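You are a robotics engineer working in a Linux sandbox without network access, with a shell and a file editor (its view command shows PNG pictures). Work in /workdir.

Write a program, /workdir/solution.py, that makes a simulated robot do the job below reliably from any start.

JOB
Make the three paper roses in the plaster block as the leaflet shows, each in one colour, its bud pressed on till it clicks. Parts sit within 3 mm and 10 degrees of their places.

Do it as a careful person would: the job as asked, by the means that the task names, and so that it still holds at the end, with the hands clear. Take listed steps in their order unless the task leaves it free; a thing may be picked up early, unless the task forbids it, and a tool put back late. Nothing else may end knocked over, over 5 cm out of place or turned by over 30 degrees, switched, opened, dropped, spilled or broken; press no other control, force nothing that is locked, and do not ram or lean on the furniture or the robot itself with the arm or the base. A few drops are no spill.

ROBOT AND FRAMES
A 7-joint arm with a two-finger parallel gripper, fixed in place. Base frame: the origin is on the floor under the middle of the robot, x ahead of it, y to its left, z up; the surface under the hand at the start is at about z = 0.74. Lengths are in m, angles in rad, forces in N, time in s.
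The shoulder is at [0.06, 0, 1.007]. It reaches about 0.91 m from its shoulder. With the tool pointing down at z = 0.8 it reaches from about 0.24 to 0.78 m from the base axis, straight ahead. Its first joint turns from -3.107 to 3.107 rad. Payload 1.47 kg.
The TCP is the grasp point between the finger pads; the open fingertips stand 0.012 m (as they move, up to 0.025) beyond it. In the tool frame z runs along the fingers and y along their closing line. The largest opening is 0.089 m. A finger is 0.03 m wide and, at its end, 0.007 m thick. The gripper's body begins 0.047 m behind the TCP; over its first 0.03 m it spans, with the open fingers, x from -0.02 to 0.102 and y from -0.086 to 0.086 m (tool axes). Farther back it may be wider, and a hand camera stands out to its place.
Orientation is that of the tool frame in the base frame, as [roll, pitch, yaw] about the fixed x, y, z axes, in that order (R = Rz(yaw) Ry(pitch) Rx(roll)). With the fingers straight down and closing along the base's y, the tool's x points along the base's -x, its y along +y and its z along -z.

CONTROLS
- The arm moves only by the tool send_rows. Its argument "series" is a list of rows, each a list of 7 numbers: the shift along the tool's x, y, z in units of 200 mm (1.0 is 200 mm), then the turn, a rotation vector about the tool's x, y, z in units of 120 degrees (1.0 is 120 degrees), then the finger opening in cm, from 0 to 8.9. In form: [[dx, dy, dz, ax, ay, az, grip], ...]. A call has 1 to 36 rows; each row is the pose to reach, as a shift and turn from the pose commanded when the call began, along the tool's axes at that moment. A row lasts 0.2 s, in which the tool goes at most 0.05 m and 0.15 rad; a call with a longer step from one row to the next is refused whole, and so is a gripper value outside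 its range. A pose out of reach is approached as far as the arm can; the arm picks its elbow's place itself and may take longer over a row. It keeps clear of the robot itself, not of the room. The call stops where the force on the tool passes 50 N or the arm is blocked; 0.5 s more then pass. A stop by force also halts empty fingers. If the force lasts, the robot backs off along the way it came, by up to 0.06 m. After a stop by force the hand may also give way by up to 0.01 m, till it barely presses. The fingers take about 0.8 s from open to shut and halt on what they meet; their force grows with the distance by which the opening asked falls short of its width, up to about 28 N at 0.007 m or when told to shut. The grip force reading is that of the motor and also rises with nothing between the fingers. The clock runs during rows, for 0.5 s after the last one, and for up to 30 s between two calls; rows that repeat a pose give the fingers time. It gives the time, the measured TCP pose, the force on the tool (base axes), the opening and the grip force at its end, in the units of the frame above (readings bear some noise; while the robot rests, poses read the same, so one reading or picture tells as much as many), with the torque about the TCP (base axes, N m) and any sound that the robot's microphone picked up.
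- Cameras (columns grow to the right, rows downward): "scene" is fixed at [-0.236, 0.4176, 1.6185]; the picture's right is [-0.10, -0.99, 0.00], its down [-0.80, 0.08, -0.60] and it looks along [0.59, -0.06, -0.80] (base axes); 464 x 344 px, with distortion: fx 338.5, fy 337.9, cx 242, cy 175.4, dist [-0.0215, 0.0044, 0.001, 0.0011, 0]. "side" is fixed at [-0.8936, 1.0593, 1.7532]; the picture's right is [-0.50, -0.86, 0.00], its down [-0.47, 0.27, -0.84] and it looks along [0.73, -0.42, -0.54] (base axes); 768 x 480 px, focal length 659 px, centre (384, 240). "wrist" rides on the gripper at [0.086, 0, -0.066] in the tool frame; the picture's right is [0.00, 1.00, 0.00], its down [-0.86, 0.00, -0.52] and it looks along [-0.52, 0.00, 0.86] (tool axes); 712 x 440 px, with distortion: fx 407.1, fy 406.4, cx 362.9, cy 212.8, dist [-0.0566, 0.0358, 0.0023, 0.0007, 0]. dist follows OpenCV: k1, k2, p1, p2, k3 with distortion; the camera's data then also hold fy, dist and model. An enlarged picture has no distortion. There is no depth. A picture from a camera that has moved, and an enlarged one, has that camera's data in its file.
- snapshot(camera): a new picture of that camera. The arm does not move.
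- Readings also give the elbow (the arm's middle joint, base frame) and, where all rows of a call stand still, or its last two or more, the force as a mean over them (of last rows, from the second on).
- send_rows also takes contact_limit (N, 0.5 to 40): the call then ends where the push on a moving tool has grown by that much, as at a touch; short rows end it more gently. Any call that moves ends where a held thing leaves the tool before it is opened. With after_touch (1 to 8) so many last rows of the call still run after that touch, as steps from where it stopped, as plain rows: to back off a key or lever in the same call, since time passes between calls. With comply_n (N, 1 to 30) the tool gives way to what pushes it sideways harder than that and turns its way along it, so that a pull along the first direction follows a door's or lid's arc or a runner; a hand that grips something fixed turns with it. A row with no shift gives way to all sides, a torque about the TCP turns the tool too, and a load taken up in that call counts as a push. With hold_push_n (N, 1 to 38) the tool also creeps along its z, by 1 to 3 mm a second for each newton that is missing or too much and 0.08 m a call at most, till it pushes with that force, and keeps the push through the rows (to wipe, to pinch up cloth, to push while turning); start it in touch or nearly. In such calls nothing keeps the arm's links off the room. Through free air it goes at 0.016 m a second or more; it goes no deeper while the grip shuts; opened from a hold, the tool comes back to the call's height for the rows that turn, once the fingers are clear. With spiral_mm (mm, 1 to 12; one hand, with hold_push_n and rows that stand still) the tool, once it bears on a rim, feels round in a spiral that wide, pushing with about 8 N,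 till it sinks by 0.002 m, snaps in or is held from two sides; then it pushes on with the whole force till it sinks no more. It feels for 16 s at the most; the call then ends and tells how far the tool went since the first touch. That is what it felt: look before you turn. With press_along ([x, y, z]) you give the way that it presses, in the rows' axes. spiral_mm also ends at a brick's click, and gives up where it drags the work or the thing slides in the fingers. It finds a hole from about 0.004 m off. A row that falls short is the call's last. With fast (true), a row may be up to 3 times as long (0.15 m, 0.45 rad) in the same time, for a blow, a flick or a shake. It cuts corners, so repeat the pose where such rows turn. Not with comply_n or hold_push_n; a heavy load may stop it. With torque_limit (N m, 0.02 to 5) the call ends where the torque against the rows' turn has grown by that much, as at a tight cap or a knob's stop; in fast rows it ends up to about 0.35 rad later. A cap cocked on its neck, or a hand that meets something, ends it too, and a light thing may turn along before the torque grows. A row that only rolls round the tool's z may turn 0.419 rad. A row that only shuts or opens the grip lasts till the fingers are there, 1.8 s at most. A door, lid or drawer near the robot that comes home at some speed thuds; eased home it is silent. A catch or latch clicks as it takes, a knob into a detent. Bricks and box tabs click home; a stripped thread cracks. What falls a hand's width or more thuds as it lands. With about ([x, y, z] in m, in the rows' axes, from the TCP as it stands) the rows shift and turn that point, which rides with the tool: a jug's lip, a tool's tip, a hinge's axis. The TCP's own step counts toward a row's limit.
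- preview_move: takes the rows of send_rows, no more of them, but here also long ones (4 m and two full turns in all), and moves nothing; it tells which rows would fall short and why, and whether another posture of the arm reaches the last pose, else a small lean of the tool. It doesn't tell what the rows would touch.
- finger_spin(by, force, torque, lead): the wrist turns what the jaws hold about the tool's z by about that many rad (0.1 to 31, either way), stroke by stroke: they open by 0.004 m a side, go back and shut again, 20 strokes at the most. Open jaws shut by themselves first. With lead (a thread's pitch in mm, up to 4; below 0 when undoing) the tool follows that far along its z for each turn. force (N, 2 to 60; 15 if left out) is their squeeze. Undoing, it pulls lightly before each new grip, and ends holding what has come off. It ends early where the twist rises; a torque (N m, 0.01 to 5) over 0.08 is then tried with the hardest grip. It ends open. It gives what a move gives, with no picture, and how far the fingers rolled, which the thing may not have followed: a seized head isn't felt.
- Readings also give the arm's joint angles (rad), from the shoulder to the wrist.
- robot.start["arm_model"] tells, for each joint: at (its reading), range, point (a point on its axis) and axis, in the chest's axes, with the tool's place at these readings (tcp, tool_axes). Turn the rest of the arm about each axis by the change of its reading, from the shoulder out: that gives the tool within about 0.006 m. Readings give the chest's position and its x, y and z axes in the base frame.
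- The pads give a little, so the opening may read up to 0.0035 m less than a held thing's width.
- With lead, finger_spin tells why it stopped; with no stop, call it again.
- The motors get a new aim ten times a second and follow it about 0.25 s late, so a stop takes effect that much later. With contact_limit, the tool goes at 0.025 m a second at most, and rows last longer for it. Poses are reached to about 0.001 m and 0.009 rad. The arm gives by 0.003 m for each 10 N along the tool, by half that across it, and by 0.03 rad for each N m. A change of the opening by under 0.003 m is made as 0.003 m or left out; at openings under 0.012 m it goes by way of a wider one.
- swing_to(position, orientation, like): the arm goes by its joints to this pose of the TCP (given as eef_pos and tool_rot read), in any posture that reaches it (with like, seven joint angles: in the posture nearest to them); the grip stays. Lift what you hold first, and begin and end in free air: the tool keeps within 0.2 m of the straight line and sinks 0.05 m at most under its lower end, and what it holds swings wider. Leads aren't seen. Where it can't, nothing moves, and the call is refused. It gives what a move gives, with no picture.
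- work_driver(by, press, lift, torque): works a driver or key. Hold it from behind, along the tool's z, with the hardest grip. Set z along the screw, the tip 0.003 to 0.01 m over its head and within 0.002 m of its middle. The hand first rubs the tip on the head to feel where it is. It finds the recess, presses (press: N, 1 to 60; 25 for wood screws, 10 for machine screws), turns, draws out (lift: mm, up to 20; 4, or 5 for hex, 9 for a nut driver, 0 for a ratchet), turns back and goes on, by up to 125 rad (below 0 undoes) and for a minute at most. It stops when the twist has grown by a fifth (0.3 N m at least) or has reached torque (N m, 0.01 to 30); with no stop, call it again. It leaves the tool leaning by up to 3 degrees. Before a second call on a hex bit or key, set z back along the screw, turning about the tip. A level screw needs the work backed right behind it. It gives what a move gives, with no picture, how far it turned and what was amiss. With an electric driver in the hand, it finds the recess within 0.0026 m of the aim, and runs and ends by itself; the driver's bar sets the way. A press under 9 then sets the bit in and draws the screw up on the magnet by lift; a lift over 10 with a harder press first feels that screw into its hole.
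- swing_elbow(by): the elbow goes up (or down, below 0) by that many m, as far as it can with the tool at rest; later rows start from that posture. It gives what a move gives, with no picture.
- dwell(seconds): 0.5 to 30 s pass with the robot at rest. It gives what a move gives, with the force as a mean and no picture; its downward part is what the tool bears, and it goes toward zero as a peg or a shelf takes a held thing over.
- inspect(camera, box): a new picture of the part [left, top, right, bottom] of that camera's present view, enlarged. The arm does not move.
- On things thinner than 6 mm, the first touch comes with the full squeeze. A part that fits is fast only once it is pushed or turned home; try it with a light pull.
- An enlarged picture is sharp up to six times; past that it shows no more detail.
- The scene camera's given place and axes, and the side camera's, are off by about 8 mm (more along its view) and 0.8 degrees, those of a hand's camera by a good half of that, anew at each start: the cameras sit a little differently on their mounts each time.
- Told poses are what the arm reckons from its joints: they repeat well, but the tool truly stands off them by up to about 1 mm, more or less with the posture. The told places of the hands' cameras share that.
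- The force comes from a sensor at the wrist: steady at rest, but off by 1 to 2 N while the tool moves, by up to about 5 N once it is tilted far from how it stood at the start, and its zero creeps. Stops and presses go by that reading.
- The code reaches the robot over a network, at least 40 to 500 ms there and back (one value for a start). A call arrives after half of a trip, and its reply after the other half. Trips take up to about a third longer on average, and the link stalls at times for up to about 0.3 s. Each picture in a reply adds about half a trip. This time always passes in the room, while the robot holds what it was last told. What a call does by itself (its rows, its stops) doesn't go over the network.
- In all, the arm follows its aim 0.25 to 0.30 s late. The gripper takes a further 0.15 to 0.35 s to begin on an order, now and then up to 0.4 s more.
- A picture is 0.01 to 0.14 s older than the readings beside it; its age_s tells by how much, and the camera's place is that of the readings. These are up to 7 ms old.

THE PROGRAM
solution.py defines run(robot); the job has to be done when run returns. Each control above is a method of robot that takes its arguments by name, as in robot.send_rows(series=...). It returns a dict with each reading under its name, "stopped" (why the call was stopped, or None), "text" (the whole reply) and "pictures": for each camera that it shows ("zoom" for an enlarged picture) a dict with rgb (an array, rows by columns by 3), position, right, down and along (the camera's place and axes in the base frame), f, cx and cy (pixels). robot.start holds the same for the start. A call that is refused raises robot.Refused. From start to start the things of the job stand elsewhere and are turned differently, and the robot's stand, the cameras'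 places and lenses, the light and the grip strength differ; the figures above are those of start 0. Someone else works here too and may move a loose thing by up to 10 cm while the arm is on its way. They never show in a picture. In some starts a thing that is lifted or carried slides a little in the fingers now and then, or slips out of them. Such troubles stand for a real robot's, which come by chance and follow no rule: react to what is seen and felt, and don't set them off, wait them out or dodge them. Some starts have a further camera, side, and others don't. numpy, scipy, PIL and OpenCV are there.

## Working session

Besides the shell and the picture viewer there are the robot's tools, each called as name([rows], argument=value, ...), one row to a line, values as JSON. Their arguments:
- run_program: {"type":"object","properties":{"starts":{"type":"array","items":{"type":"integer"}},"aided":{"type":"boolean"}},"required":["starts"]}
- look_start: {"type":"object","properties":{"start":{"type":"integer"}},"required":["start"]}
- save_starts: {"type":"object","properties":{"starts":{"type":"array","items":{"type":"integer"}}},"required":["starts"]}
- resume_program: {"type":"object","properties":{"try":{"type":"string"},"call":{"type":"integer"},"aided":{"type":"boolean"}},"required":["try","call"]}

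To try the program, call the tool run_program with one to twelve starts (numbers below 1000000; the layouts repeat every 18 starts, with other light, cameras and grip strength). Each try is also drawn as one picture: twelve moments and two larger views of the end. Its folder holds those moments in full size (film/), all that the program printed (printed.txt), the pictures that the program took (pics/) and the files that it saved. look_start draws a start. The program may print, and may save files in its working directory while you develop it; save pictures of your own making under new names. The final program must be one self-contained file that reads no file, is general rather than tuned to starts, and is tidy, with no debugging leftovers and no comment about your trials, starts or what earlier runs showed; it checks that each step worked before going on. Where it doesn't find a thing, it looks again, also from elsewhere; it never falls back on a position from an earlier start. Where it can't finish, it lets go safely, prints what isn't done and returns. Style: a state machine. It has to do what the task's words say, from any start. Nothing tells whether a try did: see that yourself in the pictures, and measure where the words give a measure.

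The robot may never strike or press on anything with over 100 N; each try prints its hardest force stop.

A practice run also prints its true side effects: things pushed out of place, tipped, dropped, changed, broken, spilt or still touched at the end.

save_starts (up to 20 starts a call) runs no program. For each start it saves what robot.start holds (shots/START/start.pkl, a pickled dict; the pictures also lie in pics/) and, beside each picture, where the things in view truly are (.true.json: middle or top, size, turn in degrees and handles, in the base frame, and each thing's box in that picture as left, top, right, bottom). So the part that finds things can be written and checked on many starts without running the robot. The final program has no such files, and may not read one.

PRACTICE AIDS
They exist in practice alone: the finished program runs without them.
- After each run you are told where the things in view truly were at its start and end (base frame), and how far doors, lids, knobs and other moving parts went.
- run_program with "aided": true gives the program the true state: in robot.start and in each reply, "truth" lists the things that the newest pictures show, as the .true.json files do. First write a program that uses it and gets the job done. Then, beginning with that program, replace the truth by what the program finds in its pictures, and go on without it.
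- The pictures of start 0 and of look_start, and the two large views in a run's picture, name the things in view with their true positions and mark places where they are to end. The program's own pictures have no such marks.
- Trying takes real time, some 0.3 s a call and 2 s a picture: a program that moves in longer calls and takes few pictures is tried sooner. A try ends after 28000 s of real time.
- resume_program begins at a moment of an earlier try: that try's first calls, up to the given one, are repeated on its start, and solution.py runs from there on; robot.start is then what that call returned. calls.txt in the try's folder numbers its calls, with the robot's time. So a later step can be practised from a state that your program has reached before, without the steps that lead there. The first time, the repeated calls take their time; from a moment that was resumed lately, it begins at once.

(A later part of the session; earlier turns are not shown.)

```bash
cd /workdir && ls && wc -l src/*.py
```

```text
ba0.py
ba1.py
build.sh
ck.py
dev.py
dev_collect.py
dev_run.py
fits.pkl
he2.npy
kin.py
lg.sh
lib.py
lib_probe.py
look.py
mk.sh
mont.py
off.py
pics
poses_C.npy
poses_L.npy
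poses_M.npy
poses_S.npy
runs
shape0.py
shape1.py
shape2.py
shape3.py
shape_C.npy
shape_L.npy
shape_M.npy
shape_S.npy
shots
solution.py
src
start0
sv.py
t_cal.py
t_col.py
t_fit.py
t_fit2.py
t_k.py
t_leaf.py
t_leaf2.py
t_mos.py
t_show.py
t_st2.py
t_stem.py
t_sur.py
v
  286 src/a_core.py
  175 src/a_eye.py
  137 src/b_shapes.py
   28 src/c_parts.py
  121 src/d_fit.py
  173 src/e_survey.py
  138 src/f_bench.py
  122 src/g_motion.py
  124 src/h_grasp.py
  388 src/i_job.py
 1692 total
```

```bash
cd /workdir && cat src/a_core.py src/a_eye.py
```

```text
"""Builds the three paper roses of the leaflet in the plaster block.

The program is a state machine (class Job). It maps the bench with the hand camera, calibrates that
camera on the block's holes, and then takes the leaflet's steps in order. For each part it fits an
edge model to close pictures, plans a free grasp, measures the part in the fingers and its target,
lowers it under a force guard and looks at the result. Lengths are in mm, angles in rad.
"""
import itertools
import re
from collections import namedtuple
from functools import cached_property

import cv2
import numpy as np
from scipy.optimize import least_squares
from scipy.spatial.distance import cdist
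from scipy.spatial.transform import Rotation

X, Y, Z = np.eye(3)
DEG = np.pi / 180


# ---------------------------------------------------------------- geometry

def unit(v):
    v = np.asarray(v, float)
    return v / np.maximum(np.linalg.norm(v, axis=-1, keepdims=True), 1e-12)


def turn(vector):
    """Rotation matrix of a rotation vector."""
    return cv2.Rodrigues(np.asarray(vector, float))[0]


def turn_vector(R):
    return Rotation.from_matrix(R).as_rotvec()


def heading(angle):
    return np.array([np.cos(angle), np.sin(angle), 0.0])


def wrap(angle, period=2 * np.pi):
    return (angle + period / 2) % period - period / 2


def lean(axis):
    """The smallest rotation that takes z to this axis."""
    axis = unit(axis)
    side = np.cross(Z, axis)
    return turn((unit(side) if side.any() else X) * np.arccos(np.clip(axis[2], -1, 1)))


class Pose:
    """A rigid placement: position p and axes R."""

    def __init__(self, p, R=np.eye(3)):
        self.p, self.R = np.array(p, float), np.array(R, float)

    def __mul__(self, other):
        return Pose(self.p + self.R @ other.p, self.R @ other.R)

    def __call__(self, points):
        return np.asarray(points, float) @ self.R.T + self.p

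    def inverse(self):
        return Pose(-self.p @ self.R, self.R.T)

    def local(self, points):
        return (np.asarray(points, float) - self.p) @ self.R

    def shifted(self, by):
        return Pose(self.p + by, self.R)

    def toward(self, other, share):
        return Pose(self.p + share * (other.p - self.p), self.R @ turn(share * turn_vector(self.R.T @ other.R)))

    def distance(self, other):
        return np.linalg.norm(other.p - self.p)

    def angle(self, other):
        return np.arccos(np.clip((np.trace(self.R.T @ other.R) - 1) / 2, -1, 1))

    @property
    def axis(self):
        return self.R[:, 2]

    @property
    def tilt(self):
        return np.arccos(np.clip(self.R[2, 2], -1, 1))

    @property
    def spin(self):
        """Turn about the own axis, counted from the frame that has only been leaned."""
        x = lean(self.axis).T @ self.R[:, 0]
        return np.arctan2(x[1], x[0])


def hand_axes(camera_side, pitch=0.0):
    """Tool pointing down with its camera toward a heading; pitch swings the fingers that way too."""
    x = heading(camera_side)
    return np.column_stack([x, np.cross(-Z, x), -Z]) @ turn(Y * pitch)


# ---------------------------------------------------------------- the arm

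OPEN = 88.0


def finger_reach(opening):
    """How far the fingertips stand beyond the TCP; the linkage draws them back as they open."""
    return np.sqrt(55.0 ** 2 - ((opening - 19.0) / 2) ** 2) - 29.7


def finger_boxes(opening):
    """The fingers and their linkage as boxes in the tool frame: [box, axis, (low, high)]."""
    half, tip = opening / 2, finger_reach(opening)
    boxes = np.array([((-15, 15), (half, half + 7), (tip - 16, tip)),
                      ((-15, 15), (half, half + 17), (tip - 50, tip - 15)),
                      ((-16, 16), (half, half + 42), (tip - 75, tip - 31))])
    return np.r_[boxes, np.sort(boxes * [[1], [-1], [1]])]


BODY_BOXES = np.array([((-22, 22), (-45, 45), (-80, -47)), ((-40, 40), (-45, 45), (-150, -70)),
                       ((-68, -35), (-28, 28), (-150, -80)), ((62, 114), (-24, 24), (-110, -47)),
                       ((30, 90), (-10, 10), (-150, -70)), ((-50, 50), (-50, 50), (-310, -140))], float)


def corners(boxes):
    return boxes[:, np.arange(3), list(itertools.product((0, 1), repeat=3))]


def box_distance(points, boxes):
    """Signed distance of each point from the nearest box."""
    beyond = abs(points[:, None] - boxes.mean(axis=2)) - np.ptp(boxes, axis=2) / 2
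    return np.min(np.linalg.norm(np.maximum(beyond, 0), axis=2) + np.minimum(beyond.max(axis=2), 0), axis=1)


class Kinematics:
    """Forward and inverse kinematics from the robot's own arm model."""

    def __init__(self, start):
        model = start["arm_model"]
        chest = Pose(np.array(start["chest position"]) * 1000, np.array(start["chest axes"]).T)
        self.rest = np.array(model["at"])
        self.low, self.high = np.array(model["range"]).T
        self.points = chest(np.array(model["point"]) * 1000)
        self.axes = unit(np.array(model["axis"]) @ chest.R.T)
        axes = Rotation.from_matrix(chest.R @ np.array(model["tool_axes"]).T).as_matrix()
        self.tool = Pose(chest(np.array(model["tcp"]) * 1000), axes)
        self.shoulder = self.points[1]

    def forward(self, q):
        """Tool pose, and a point and the direction of each joint's axis."""
        R, p = np.eye(3), np.zeros(3)
        points, axes = np.empty((7, 3)), np.empty((7, 3))
        for i in range(7):
            points[i], axes[i] = R @ self.points[i] + p, R @ self.axes[i]
            R = R @ turn(self.axes[i] * (q[i] - self.rest[i]))
            p = points[i] - R @ self.points[i]
        return Pose(p, R) * self.tool, points, axes

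    def azimuth(self, p):
        return np.arctan2(p[1] - self.shoulder[1], p[0] - self.shoulder[0])

    def radius(self, p):
        return np.hypot(*(p - self.shoulder)[:2])

    def solve(self, goal, seed, spare=0.0):
        """Joint angles near the seed that reach the goal, if asked with room to spare; else None."""
        q = np.array(seed, float)
        for _ in range(30):
            tool, points, axes = self.forward(q)
            miss = np.r_[goal.p - tool.p, 300 * turn_vector(goal.R @ tool.R.T)]
            if np.linalg.norm(miss) < 0.3:
                stretch = np.linalg.norm(points[5] - self.shoulder)
                roomy = np.all((q > self.low + 0.15 * spare) & (q < self.high - 0.15 * spare))
                return q if roomy and 215 + 25 * spare < stretch < 646 - 8 * spare else None
            J = np.vstack([np.cross(axes, tool.p - points).T, 300 * axes.T])[:, [0, 1, 3, 4, 5, 6]]
            step = np.insert(np.linalg.solve(J.T @ J + 40 * np.eye(6), J.T @ miss), 2, 0.0)
            q += step * min(1.0, 0.5 / abs(step).max())
        return None

    def postures(self, goal):
        """The elbow-up postures that reach the goal, the least twisted one first."""
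        found = []
        for side in (1, -1):
            wrist = goal.p - 246 * goal.axis
            out = heading(self.azimuth(wrist))
            forearm = unit(out - 0.5 * Z)
            across = unit(forearm - (forearm @ goal.axis) * goal.axis) * side
            wrist = wrist - 76 * across
            if np.linalg.norm(wrist - self.shoulder) > 680:
                continue
            normal = np.cross(Z, out)
            bend_axis = unit(np.cross(forearm, goal.axis)) * side
            q5 = np.arctan2(np.cross(normal, bend_axis) @ forearm, normal @ bend_axis)
            q6 = side * np.arccos(np.clip(forearm @ goal.axis, -1, 1))
            q7 = np.arctan2(-across @ goal.R[:, 1], across @ goal.R[:, 0])
            stretch = np.clip(np.linalg.norm(wrist - self.shoulder), 200, 640)
            bend = np.pi - np.arccos((298 ** 2 + 351 ** 2 - stretch ** 2) / (2 * 298 * 351)) + 0.4
            q = self.solve(goal, [self.azimuth(wrist), 1.4 - 0.65 * bend, 0, bend, q5, q6, q7], spare=1.0)
            if q is not None and q[3] > 0.6 and abs(q[4]) < 2.3:
                found.append(q)
        return sorted(found, key=lambda q: abs(q[4]))


class Arm:
    """Sends motions and keeps track of the pose that the robot was last told."""

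    def __init__(self, robot):
        self.robot = robot
        self.kin = Kinematics(robot.start)
        self.reply = robot.start
        self.aim = self.pose
        self.grip = min(self.opening, OPEN)
        self.clicked = False

    @property
    def pose(self):
        axes = Rotation.from_euler("xyz", self.reply["tool_rot"]).as_matrix()
        return Pose(np.array(self.reply["eef_pos"]) * 1000, axes)

    @property
    def joints(self):
        return np.array(self.reply["joint angles"])

    @property
    def opening(self):
        return self.reply["grip_width"] * 1000

    @property
    def force(self):
        return np.array(self.reply["ft_force"])

    def move(self, goal, step=35.0, rest=0):
        """Straight move through free air, in steps of so many mm per row. True if it got there."""
        return self.follow([(goal, step)], rest)

    def follow(self, legs, rest=0):
        """Straight moves, each given by its goal and step, in one call."""
        self._send(legs, rest)
        return not (self._resync() or self.reply["stopped"])

    def feel(self, goal, step, limit):
        """Straight move that ends where the push has grown by the limit (N). True if it ran to its end."""
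        self._send([(goal, step)], 0, contact_limit=limit)
        return not self.reply["stopped"]

    def _send(self, legs, rest, **guard):
        poses = [self.aim]
        for goal, step in legs:
            start = poses[-1]
            count = int(np.clip(np.ceil(max(start.distance(goal) / step, start.angle(goal) / 0.12)), 1, 36 - rest))
            poses += [start.toward(goal, k / count) for k in range(1, count + 1)]
        rows = [[*self.aim.local(pose.p) / 200, *turn_vector(self.aim.R.T @ pose.R) / (120 * DEG), self.grip / 10]
                for pose in poses[1:] + poses[-1:] * rest]
        self.reply = self.robot.send_rows(series=[[float(v) for v in row] for row in rows], **guard)
        self.clicked |= bool(re.search("heard.*(snap|click)", self.reply["text"]))
        start, self.aim = self.aim, poses[-1]
        if self.reply["stopped"]:
            way = self.aim.p - start.p
            self.aim = start.toward(self.aim, np.clip((self.pose.p - start.p) @ way / max(way @ way, 1e-6), 0, 1))

    def swing(self, goal, joints):
        """Move by the joints to a pose in a chosen posture. True if it got there."""
        angles = Rotation.from_matrix(goal.R).as_euler("xyz")
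        try:
            self.reply = self.robot.swing_to(position=(goal.p / 1000).tolist(), orientation=angles.tolist(),
                                             like=[float(v) for v in joints])
        except self.robot.Refused:
            return False
        self.aim = goal
        return not (self._resync() or self.reply["stopped"])

        self.grip = float(np.clip(opening, 0, OPEN))
        self._send([(self.aim, 1)], 1)

    def _resync(self):
        """Adopts the measured pose where the arm has clearly not followed its aim."""
        pose = self.pose
        missed = pose.distance(self.aim) > 3 or pose.angle(self.aim) > 0.03
        if missed:
            self.aim = pose
        return missed
# ---------------------------------------------------------------- the hand camera

CAMERA = Pose([86.3, 0, -65.9], np.column_stack([Y, unit([-0.856, 0, -0.517]), unit([-0.517, 0, 0.856])]))
NADIR = np.arctan2(0.517, 0.856)


HIDDEN, DARK, MAT, WOOD, GREEN, RED, CREAM, PINK = range(8)


def chroma(rgb):
    """Warmth (red over blue) and tint (magenta over green) of each pixel, and its red level."""
    smooth = cv2.GaussianBlur(rgb.astype(np.float32), (0, 0), 1.0)
    r, g, b = np.moveaxis(np.log(smooth + 8), -1, 0)
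    return r - b, (r + b) / 2 - g, smooth[..., 0]


class Palette:
    """Names colours. The cutting mats, on which the green parts stand, give the white balance."""

    def __init__(self, views):
        samples = []
        for view in views:
            warmth, tint, level = chroma(view.rgb)
            green = cv2.morphologyEx(np.uint8((tint < -0.28) & (level > 15)), cv2.MORPH_OPEN, np.ones((5, 5)))
            gap = cv2.distanceTransform(1 - green, cv2.DIST_L2, 3)
            near = (gap > 6) & (gap < 25) & (level > 50) & (abs(tint) < 0.2)
            samples.append(np.column_stack([warmth[near], tint[near]]))
        samples = np.concatenate(samples)
        self.known = len(samples) > 200
        self.mat = np.zeros(2)
        if self.known:
            coolest = np.percentile(samples[:, 0], 20)
            self.mat = np.median(samples[abs(samples[:, 0] - coolest) < 0.04], axis=0)

    def classify(self, rgb):
        """Class of each pixel. CREAM takes in white plaster and paper as well."""
        warmth, tint, level = chroma(rgb)
        warmth, tint = warmth - self.mat[0], tint - self.mat[1]
        wood = warmth + tint > np.interp(level, [110, 160, 215, 245], [0.35, 0.32, 0.28, 0.25])
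        pale = warmth > np.interp(level, [60, 110, 150, 210, 230], [0.22, 0.10, 0.06, 0.05, -1])
        return np.select([tint < -0.2, (tint > 0.42) & (warmth + tint > 1.15), level < 45,
                          (tint > 0.17) & (level > 60), wood, pale & (tint < 0.09)],
                         [GREEN, RED, DARK, PINK, WOOD, CREAM], MAT)


class View:
    """An undistorted picture of the hand camera with the tool pose that it was taken from."""

    def __init__(self, eye, picture, tcp, screens):
        self.eye, self.screens, self.masks = eye, screens, {}
        self.f = picture["f"]
        self.centre = np.array([picture["cx"], picture["cy"]], float)
        self.rgb = picture["rgb"]
        self.size = np.array(self.rgb.shape[1::-1])
        if "dist" in picture:
            lens = np.array([[self.f, 0, picture["cx"]], [0, picture["fy"], picture["cy"]], [0, 0, 1]])
            ideal = lens.copy()
            ideal[1, 1] = self.f
            maps = cv2.initUndistortRectifyMap(lens, np.array(picture["dist"], float), None, ideal,
                                               tuple(self.size), cv2.CV_32FC1)
            self.rgb = cv2.remap(self.rgb, *maps, cv2.INTER_CUBIC, borderMode=cv2.BORDER_REPLICATE)
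        axes = np.column_stack([picture["right"], picture["down"], picture["along"]])
        self.tool = Pose(tcp, Rotation.from_matrix(axes @ CAMERA.R.T).as_matrix())

    @property
    def camera(self):
        return self.tool * self.eye.mount

    def project(self, points, camera=None):
        d = (camera or self.camera).local(points)
        return self.centre + self.f * d[..., :2] / np.maximum(d[..., 2:], 1.0)

    def rays(self, pixels):
        d = (np.asarray(pixels, float) - self.centre) / self.f
        return unit(np.concatenate([d, np.ones_like(d[..., :1])], -1) @ self.camera.R.T)

    def on_plane(self, pixels, height):
        rays, eye = self.rays(pixels), self.camera.p
        return eye + rays * (height - eye[2]) / np.minimum(rays[..., 2:], -1e-3)

    def scale(self, point):
        """Pixels per mm at this point."""
        return self.f / max(self.camera.local(point)[2], 1.0)

    def contains(self, pixels, margin=0):
        return np.all((pixels >= margin) & (pixels <= self.size - 1 - margin), axis=-1)

    def sample(self, image, pixels, outside=0):
        """Nearest values of an image of this view."""
        index = np.clip(np.rint(pixels), 0, self.size - 1).astype(int)
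        return np.where(self.contains(pixels), image[index[..., 1], index[..., 0]], outside)

    @cached_property
    def smooth(self):
        return cv2.GaussianBlur(self.rgb.astype(np.float32), (0, 0), 0.9)

    def outline_mask(self, bodies):
        """Mask of convex bodies, each given by points."""
        mask = np.zeros(self.rgb.shape[:2], np.uint8)
        for body in bodies:
            cv2.fillConvexPoly(mask, cv2.convexHull(np.int32(np.clip(self.project(body), -1e4, 1e4))), 1)
        return mask > 0

    @cached_property
    def covered(self):
        """Mask of the pixels that the hand and its load hide."""
        return self.outline_mask(self.tool(body) for body in self.screens)

    @cached_property
    def classes(self):
        return np.where(self.covered, HIDDEN, self.eye.palette.classify(self.rgb)).astype(np.uint8)

    def forget(self):
        """Drops the masks, which depend on the camera's mount."""
        self.masks = {}
        for name in ("covered", "classes"):
            vars(self).pop(name, None)

    def hide(self, bodies, colour=None):
        """Marks convex bodies as hidden in the classes, or only what they show of one colour."""
        self.classes[self.outline_mask(bodies) & (colour is None or self.classes == colour)] = HIDDEN

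    def near(self, colour):
        """Mask of the pixels of a colour and their neighbours."""
        if colour not in self.masks:
            mask = cv2.morphologyEx(np.uint8(self.classes == colour), cv2.MORPH_OPEN, np.ones((3, 3)))
            self.masks[colour] = cv2.dilate(mask, np.ones((9, 9))) > 0
        return self.masks[colour]


class Eye:
    """Takes pictures with the hand camera and holds its calibration."""

    def __init__(self, arm):
        self.arm = arm
        self.mount = CAMERA
        self.palette = None
        self.lens = arm.robot.start["pictures"].get("wrist") or self._snapshot()
        self.size = np.array(self.lens["rgb"].shape[1::-1])

    def _snapshot(self):
        return self.arm.robot.snapshot(camera="wrist")["pictures"]["wrist"]

    def _screens(self, load):
        """Convex bodies in the tool frame that block the view: the fingers and what they carry."""
        bodies = list(corners(finger_boxes(self.arm.opening + 1) + [-1, 1]))
        return bodies if load is None else bodies + [load]

    def _pixels(self, points):
        d = self.mount.local(points)
        return [self.lens["cx"], self.lens["cy"]] + self.lens["f"] * d[..., :2] / np.maximum(d[..., 2:], 10)

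    def wide(self, load=None):
        return View(self, self._snapshot(), self.arm.pose.p, self._screens(load))

    def close(self, centre, radius, load=None):
        """Enlarged picture of a ball round a point."""
        point = self.arm.pose.local(centre)
        half = np.clip(self.lens["f"] * radius / max(self.mount.local(point)[2], 40), 36, self.size[1] / 2 - 1)
        half = np.array([max(half, 59), half])
        middle = np.clip(self._pixels(point), half, self.size - half)
        reply = self.arm.robot.inspect(camera="wrist", box=[int(v) for v in np.r_[middle - half, middle + half]])
        return View(self, reply["pictures"]["zoom"], self.arm.pose.p, self._screens(load))

    def sees(self, tool, centre, radius, load=None):
        """Whether a ball would be in free view from a tool pose."""
        point = tool.local(centre)
        pixel, margin = self._pixels(point), self.lens["f"] * radius / max(self.mount.local(point)[2], 10)
        hulls = [cv2.convexHull(np.float32(self._pixels(body))) for body in self._screens(load)]
        return (np.all((pixel > margin + 10) & (pixel < self.size - margin - 10))
                and all(cv2.pointPolygonTest(hull, pixel.tolist(), True) < -margin for hull in hulls))

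    def facing(self, point, axes, distance, offset=(0.0, 0.0)):
        """Tool pose from which the point is seen at this depth, offset (mm) right and down."""
        return Pose(point - axes @ self.mount([*offset, distance]), axes)
```

```bash
cd /workdir && cat src/b_shapes.py src/c_parts.py src/d_fit.py
```

```text
# ---------------------------------------------------------------- shapes of the things

def samples(line, spacing=2.5):
    """Evenly spaced points of a polyline and its direction at each."""
    line = np.asarray(line, float)
    run = np.r_[0, np.cumsum(np.linalg.norm(np.diff(line, axis=0), axis=1))]
    marks = np.linspace(0, run[-1], 2 * max(1, int(round(run[-1] / spacing))) + 1)
    points = np.column_stack([np.interp(marks, run, line[:, k]) for k in range(3)])
    return points[1::2], unit(points[2::2] - points[:-2:2])


def circle(radius, height, x=0.0, count=24):
    angles = np.linspace(0, 2 * np.pi, count, endpoint=False)
    ring = np.column_stack([np.cos(angles), np.sin(angles), 0 * angles])
    return radius * ring + [x, 0, height], np.cross(Z, ring)


class Shape:
    """A part that is round about its z axis, with further outlines. The origin is its underside."""

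    period = 2 * np.pi
    limb_weight = 1.0

    def __init__(self, name, profile, outlines=(), details=()):
        self.name = name
        self.profile = np.array(profile, float)
        self.height = self.profile[-1, 1]
        curves = [*outlines, *details]
        self.points = np.concatenate([np.zeros((0, 3))] + [c[0] for c in curves])
        self.tangents = np.concatenate([np.zeros((0, 3))] + [c[1] for c in curves])
        self.is_detail = np.arange(len(self.points)) >= sum(len(c[0]) for c in outlines)
        rows, slopes = samples(np.insert(self.profile, 1, 0, axis=1), 1.5)
        turns = np.array([turn(Z * a) for a in np.linspace(0, 2 * np.pi, 37)])
        self.surface = np.einsum("aij,rj->rai", turns, rows)
        self.normals = np.einsum("aij,rj->rai", turns, np.cross(Y, slopes))
        self.middle = Z * (self.profile[0, 1] + self.height) / 2

    @cached_property
    def skin(self):
        """Points that span the part."""
        surface = self.surface[::2, :-1:3].reshape(-1, 3)
        return np.r_[surface[self.covers(surface)], self.points[::2]]

    @cached_property
    def radius(self):
        return np.linalg.norm(self.skin - self.middle, axis=1).max()

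    def covers(self, points):
        """Whether the wall is there at these points of the round surface."""
        return np.ones(points.shape[:-1], bool)

    def rays(self, points, eye):
        return points[:, None] + np.arange(1.5, 50, 1.5)[:, None] * unit(eye - points)[:, None]

    def hides(self, points, eye):
        path = self.rays(points, eye)
        wall = np.interp(path[..., 2], self.profile[:, 1], self.profile[:, 0], left=0, right=0)
        return np.any(np.hypot(path[..., 0], path[..., 1]) < wall - 0.3, axis=1)

    def limb(self, eye):
        """Where the round surface turns away from the eye, with its normals there."""
        grid = np.concatenate([self.surface, self.normals], axis=-1)
        facing = np.sum((eye - self.surface) * self.normals, axis=-1)
        found = []
        for first, second in ((np.s_[:-1, :-1], np.s_[1:, :-1]), (np.s_[:, :-1], np.s_[:, 1:])):
            a, b = facing[first], facing[second]
            flips = a * b < 0
            share = (a[flips] / (a[flips] - b[flips]))[:, None]
            found.append(grid[first][flips] * (1 - share) + grid[second][flips] * share)
        found = np.concatenate(found)
        found = found[self.covers(found[:, :3])]
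        return found[:, :3], unit(found[:, 3:])

    def edges(self, eye):
        """Edges seen from the eye: points, normals across the line of sight, weights, detail flags."""
        limb, outward = self.limb(eye)
        points = np.r_[self.points, limb]
        normals = np.r_[unit(np.cross(self.tangents, self.points - eye)), outward]
        weights = np.r_[np.ones(len(self.points)), np.full(len(limb), self.limb_weight)]
        detail = np.r_[self.is_detail, np.zeros(len(limb), bool)]
        seen = ~self.hides(points + np.r_[0 * self.points, 0.5 * outward], eye)
        return points[seen], normals[seen], weights[seen], detail[seen]


class Bowl(Shape):
    """Six petals round a hub. One petal's rim is given as (angle in degrees, radius, height)."""

    period = np.pi / 3
    limb_weight = 0.3
    HUB = 5.0

    def __init__(self, name, profile, rim):
        angles, radii, heights = np.array(rim, float).T
        self.rim = angles * DEG, heights
        self.span = radii.max()
        petals = [np.column_stack([radii * np.cos(a), radii * np.sin(a), heights])
                  for a in angles * DEG + self.period * np.arange(6)[:, None]]
        super().__init__(name, profile, [samples(petal, self.span / 12) for petal in petals],
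                         [circle(5.47, self.HUB), circle(2.58, self.HUB, count=16)])

    def covers(self, points):
        angle = wrap(np.arctan2(points[..., 1], points[..., 0]), self.period)
        return points[..., 2] < np.interp(angle, *self.rim)

    def hides(self, points, eye):
        path = self.rays(points, eye)
        radius, height = np.hypot(path[..., 0], path[..., 1]), path[..., 2]
        inside = radius < np.interp(height, self.profile[:, 1], self.profile[:, 0], left=0)
        which, step = np.nonzero(inside[:, 1:] != inside[:, :-1])
        crossing = (path[which, step] + path[which, step + 1]) / 2
        hidden = np.any((radius < 5.3) & (height > 0) & (height < self.HUB - 0.2), axis=1)
        hidden[which[self.covers(crossing - 0.5 * Z)]] = True
        return hidden


class Slab(Shape):
    """A flat face given by its outlines alone."""

    period = np.pi

    def __init__(self, name, outlines, details=()):
        super().__init__(name, [(0, -1), (0, 0)], outlines, details)

    def covers(self, points):
        return np.zeros(points.shape[:-1], bool)


def leaf(base, tip, across, widths):
    """Outline of a flat leaf from its half widths along the midrib."""
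    midrib = np.linspace(base, tip, len(widths))
    side = np.outer(widths, unit(across))
    return samples(np.r_[midrib[1:] + side[1:], (midrib - side)[-2:0:-1]])


def rectangle(x, y, spacing):
    corners = np.array([(x[0], y[0], 0), (x[1], y[0], 0), (x[1], y[1], 0), (x[0], y[1], 0)], float)
    return [samples([a, b], spacing) for a, b in zip(corners, np.roll(corners, -1, axis=0))]
CALYX = Bowl("calyx", [(5.5, 0), (10, 0.7), (14.6, 2), (19.5, 4.1), (23.7, 7.5), (26.6, 10)],
             [(-28.3, 14.6, 2), (-22.3, 17.2, 3), (-16.8, 19.5, 4.1), (-11.3, 21.8, 5.6), (-5.3, 24, 7.5),
              (0.7, 26.4, 9.8), (6.7, 24, 7.5), (12.7, 21.8, 5.6), (18.2, 19.5, 4.1), (23.7, 17.2, 3),
              (29.7, 14.6, 2)])
LARGE = Bowl("large ring", [(5.5, 0), (12, 1.5), (17.6, 4), (21.3, 7.2), (25.5, 12), (28.7, 18)],
             [(-36.6, 23.7, 10.7), (-30.6, 25.7, 13.6), (-23.6, 27, 15.8), (-16.6, 27.9, 17.1), (-6.6, 28.5, 17.9),
              (3.4, 28.7, 18), (13.4, 28.5, 17.3), (23.4, 27.7, 15.5), (30.4, 26.6, 13.3), (34, 25.8, 11.8)])
MEDIUM = Bowl("medium ring", [(5.5, 0), (10.3, 1.8), (14.9, 5), (17.8, 9), (19.8, 14.5), (22.2, 20)],
              [(-35, 19, 13.9), (-29, 20, 16.3), (-23, 20.9, 18.1), (-16, 21.5, 19.2), (-7, 22, 20), (2, 22.2, 20),
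               (11, 22.2, 19.7), (20, 21.9, 18.6), (27, 21.3, 17.1), (33, 20.6, 15.1)])
SMALL = Bowl("small ring", [(5.5, 0), (7.8, 2), (10.9, 5.5), (12.8, 10), (13.9, 15), (15.2, 20.4)],
             [(-36, 12.9, 15), (-30, 13.5, 17.3), (-23, 14.1, 18.8), (-17, 14.6, 19.8), (-7, 15, 20.4), (3, 15.2, 20.4),
              (13, 15.25, 20), (23, 14.9, 18.7), (29, 14.4, 17.1), (33, 14.2, 15.8)])
BUD = Shape("bud", [(5.45, 0), (7.8, 7), (7.7, 20), (7.0, 25.5), (3, 27.8)], [circle(5.45, 0), circle(6.8, 26)])
LEAF = [0, 5.2, 8.4, 9.7, 8.9, 6.7, 3.6, 0]
STEM = Shape("stem", [(2, 0), (3, 2.5), (3, 97.5), (6.5, 105.5), (6.5, 108), (2, 108.1), (2, 135.5), (0.9, 139)],
             [circle(6.5, 108), circle(2, 0, count=12), circle(0.9, 139, count=8)],
             [leaf((0.5, 0, 45.8), (29.9, 0, 63.9), (-0.23, 1, 0.39), LEAF),
              leaf((-0.5, 0, 55.8), (-29.9, 0, 73.9), (0.23, -1, 0.39), LEAF)])
SPIKE = Shape("spike", [(2, 112), (2, 135.5), (0.9, 139)], [circle(0.9, 139, count=8)])
COLLAR = 108.0
HOLES = np.array([-80.0, 0.0, 80.0])
BLOCK_SIZE = np.array([236.0, 58.0, 50.0])
BLOCK = Slab("block", rectangle((-118, 118), (-29, 29), 5), [circle(3.5, 0, x, 16) for x in HOLES])
LEAFLET_SIZE = np.array([420.0, 335.0])
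LEAFLET_SLOPE = 60 * DEG
LEAFLET = Slab("leaflet", rectangle((-210, 210), (0, 335), 10))
MAT_THICKNESS = 6.0
# ---------------------------------------------------------------- fitting shapes to pictures

Fit = namedtuple("Fit", "pose support detail count")
Prior = namedtuple("Prior", "pose axes spread")
COARSE, FINE = (6, 5, 4, 3, 2), (2, 1.5, 1, 0.8, 0.6)
CLOSE, WIDE = (3, 2.5, *FINE), (4, 3, 2.5, *FINE)


def find_edges(view, points, normals, reach, colour):
    """How far along each normal (mm) the picture shows an edge, how clearly, and where it can be seen."""
    if not len(points):
        return np.zeros(0), np.zeros(0), np.zeros(0, bool)
    pixels = view.project(points)
    across = view.project(points + normals) - pixels
    scale = np.maximum(np.linalg.norm(across, axis=1), 1e-3)
    across = across / scale[:, None]
    step = max(1.0, reach * np.median(scale) / 8)
    count = max(2, int(np.ceil(reach * np.median(scale) / step))) + 2
    ticks = step * np.arange(-count, count + 1)
    line = pixels[:, None] + ticks[:, None] * across[:, None]
    aside = 1.5 * step * (across[:, ::-1] * [1, -1])[:, None]
    values = sum(cv2.remap(view.smooth, np.float32(line + k * aside), None, cv2.INTER_LINEAR,
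                           borderMode=cv2.BORDER_REPLICATE) for k in (-1, 0, 1)) / 3
    change = values[:, 2:] - values[:, :-2]
    slope = np.linalg.norm(change, axis=2)
    before, here, after = slope[:, :-2], slope[:, 1:-1], slope[:, 2:]
    contrast = np.linalg.norm(change[:, 1:-1] / (values[:, 2:-2] + 25), axis=2)
    clarity = (here >= before) & (here >= after) & (contrast > 0.015)
    clarity = clarity * contrast / (contrast + 0.05)
    if colour is not None:
        clarity = clarity * np.where(view.sample(view.near(colour), line[:, 2:-2]), 1, 0.2)
    clarity = clarity * ~view.sample(view.covered, line[:, 2:-2], True)
    pick = np.arange(len(points)), np.argmax(clarity * np.exp(-0.5 * (ticks[2:-2] / ticks[-3]) ** 2), axis=1)
    bend = np.minimum(before - 2 * here + after, -1e-6)[pick]
    offset = ticks[2:-2][pick[1]] + step * np.clip(0.5 * (before - after)[pick] / bend, -0.5, 0.5)
    return offset / scale, clarity[pick], ~view.sample(view.covered, pixels, True)


def fit(shape, colour, views, pose, reaches=FINE, prior=None, squeezed=False, screens=()):
    """Moves a shape till its edges lie on those of the pictures.

    Each view's camera may be a little off its told place. A squeezed part may be narrower along the
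    fingers' closing line. Screens are (shape, pose) pairs that may hide the part. The result tells
    which share of all edges and of the details was found in place.
    """
    colour = None if shape is STEM else colour
    prior = prior or Prior(pose, np.eye(3), [15, 15, 15, 0.5, 0.5, 0.5])
    closing, extras = views[0].tool.R[:, 1], np.zeros(1 + 3 * len(views))
    pull = np.eye(6 + len(extras))
    pull[:3, :3] = pull[3:6, 3:6] = prior.axes.T
    pull /= np.r_[prior.spread, 0.04 if squeezed else 1e-6, [0.3 if len(views) > 1 else 1e-6] * 3 * len(views)][:, None]
    for reach in reaches:
        centre, data = pose(shape.middle), []
        for k, view in enumerate(views):
            eye = view.camera.p
            points, normals, weights, detail = shape.edges(pose.local(eye))
            points, normals = pose(points), normals @ pose.R.T
            arms = points - centre
            points += extras[0] * np.outer(arms @ closing, closing) + extras[1 + 3 * k:4 + 3 * k]
            offsets, clarity, seen = find_edges(view, points, normals, reach, colour)
            for screen, place in screens:
                seen &= ~screen.hides(place.local(points), place.local(eye))
            data.append(np.column_stack([offsets, clarity, weights, detail, normals, np.cross(arms, normals),
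                                         (arms @ closing) * (normals @ closing),
                                         np.kron(np.eye(len(views))[k], normals)])[seen])
        data = np.concatenate(data)
        (offsets, clarity, weights, detail), J = data[:, :4].T, data[:, 4:]
        away = np.r_[centre - prior.pose(shape.middle), turn_vector(pose.R @ prior.pose.R.T), extras]
        step = 0 * away
        for tolerance in reach * np.array([0.6, 0.4, 0.3]):
            trust = weights * clarity / (1 + ((offsets - J @ step) / tolerance) ** 2) / (0.1 + 0.4 * reach) ** 2
            step = np.linalg.solve(J.T * trust @ J + pull.T @ pull, J.T * trust @ offsets - pull.T @ pull @ away)
        R = turn(step[3:6]) @ pose.R
        pose, extras = Pose(centre + step[:3] - R @ shape.middle, R), extras + step[6:]
    tolerance = max(0.15, 0.55 / views[0].scale(centre)) + 0.2 * reach
    hits = weights * np.minimum(2.5 * clarity, 1) * np.exp(-0.5 * ((offsets - J @ step) / tolerance) ** 2)
    return Fit(pose, hits.sum() / (weights.sum() + 3), hits @ detail / (detail.sum() + 3), len(hits))


def colour_share(shape, colour, views, pose):
    """The share of a part's outline area that shows its colour, in the view where it is least."""
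    points = pose(shape.middle + 0.8 * (shape.skin - shape.middle))
    classes = [view.sample(view.classes, view.project(points)) for view in views]
    return min(np.sum(c == colour) / (np.sum(c != HIDDEN) + 3) for c in classes)


def merit(result):
    return result.support + 0.3 * result.detail


def recognise(shape, colour, views, middle):
    """Best fit of a loose part near a point, tried from many attitudes, the likely ones first."""
    def start(R):
        return Pose(middle - R @ shape.middle, R)

    if isinstance(shape, Bowl):
        groups = [[(0, 1), (25, 6)], [(50, 10), (75, 12), (100, 12)], [(125, 10), (150, 6), (180, 1)]]
        spins = np.array([0, 20, -20]) * DEG
    else:
        groups = [[(90, 18)], [(0, 1), (65, 12), (115, 12)]]
        spins = np.arange(0, 360, 45 if shape is STEM else 360) * DEG
    best = None
    for group in groups:
        attitudes = [turn(heading(side) * tilt * DEG) for tilt, count in group
                     for side in np.arange(count) * 2 * np.pi / count]
        rough = sorted((fit(shape, colour, views, start(R), COARSE) for R in attitudes), key=merit)[-4:]
        fine = [fit(shape, colour, views, Pose(r.pose.p, r.pose.R @ turn(Z * spin)), CLOSE)
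                for r in rough for spin in spins]
        best = max(fine + [best] * (best is not None), key=merit)
        if best.support > 0.7:
            break
    return best


def recognise_standing(views, foot):
    """Best fit of a stem that stands about upright on a point."""
    def attempt(pose, reaches):
        return fit(STEM, None, views, pose, reaches, Prior(pose, np.eye(3), [4, 4, 2, 0.02, 0.02, 0.5]))

    rough = sorted((attempt(Pose(foot, turn(Z * spin)), COARSE) for spin in np.arange(0, 360, 30) * DEG), key=merit)
    return max((attempt(r.pose, FINE) for r in rough[-3:]), key=merit)
```

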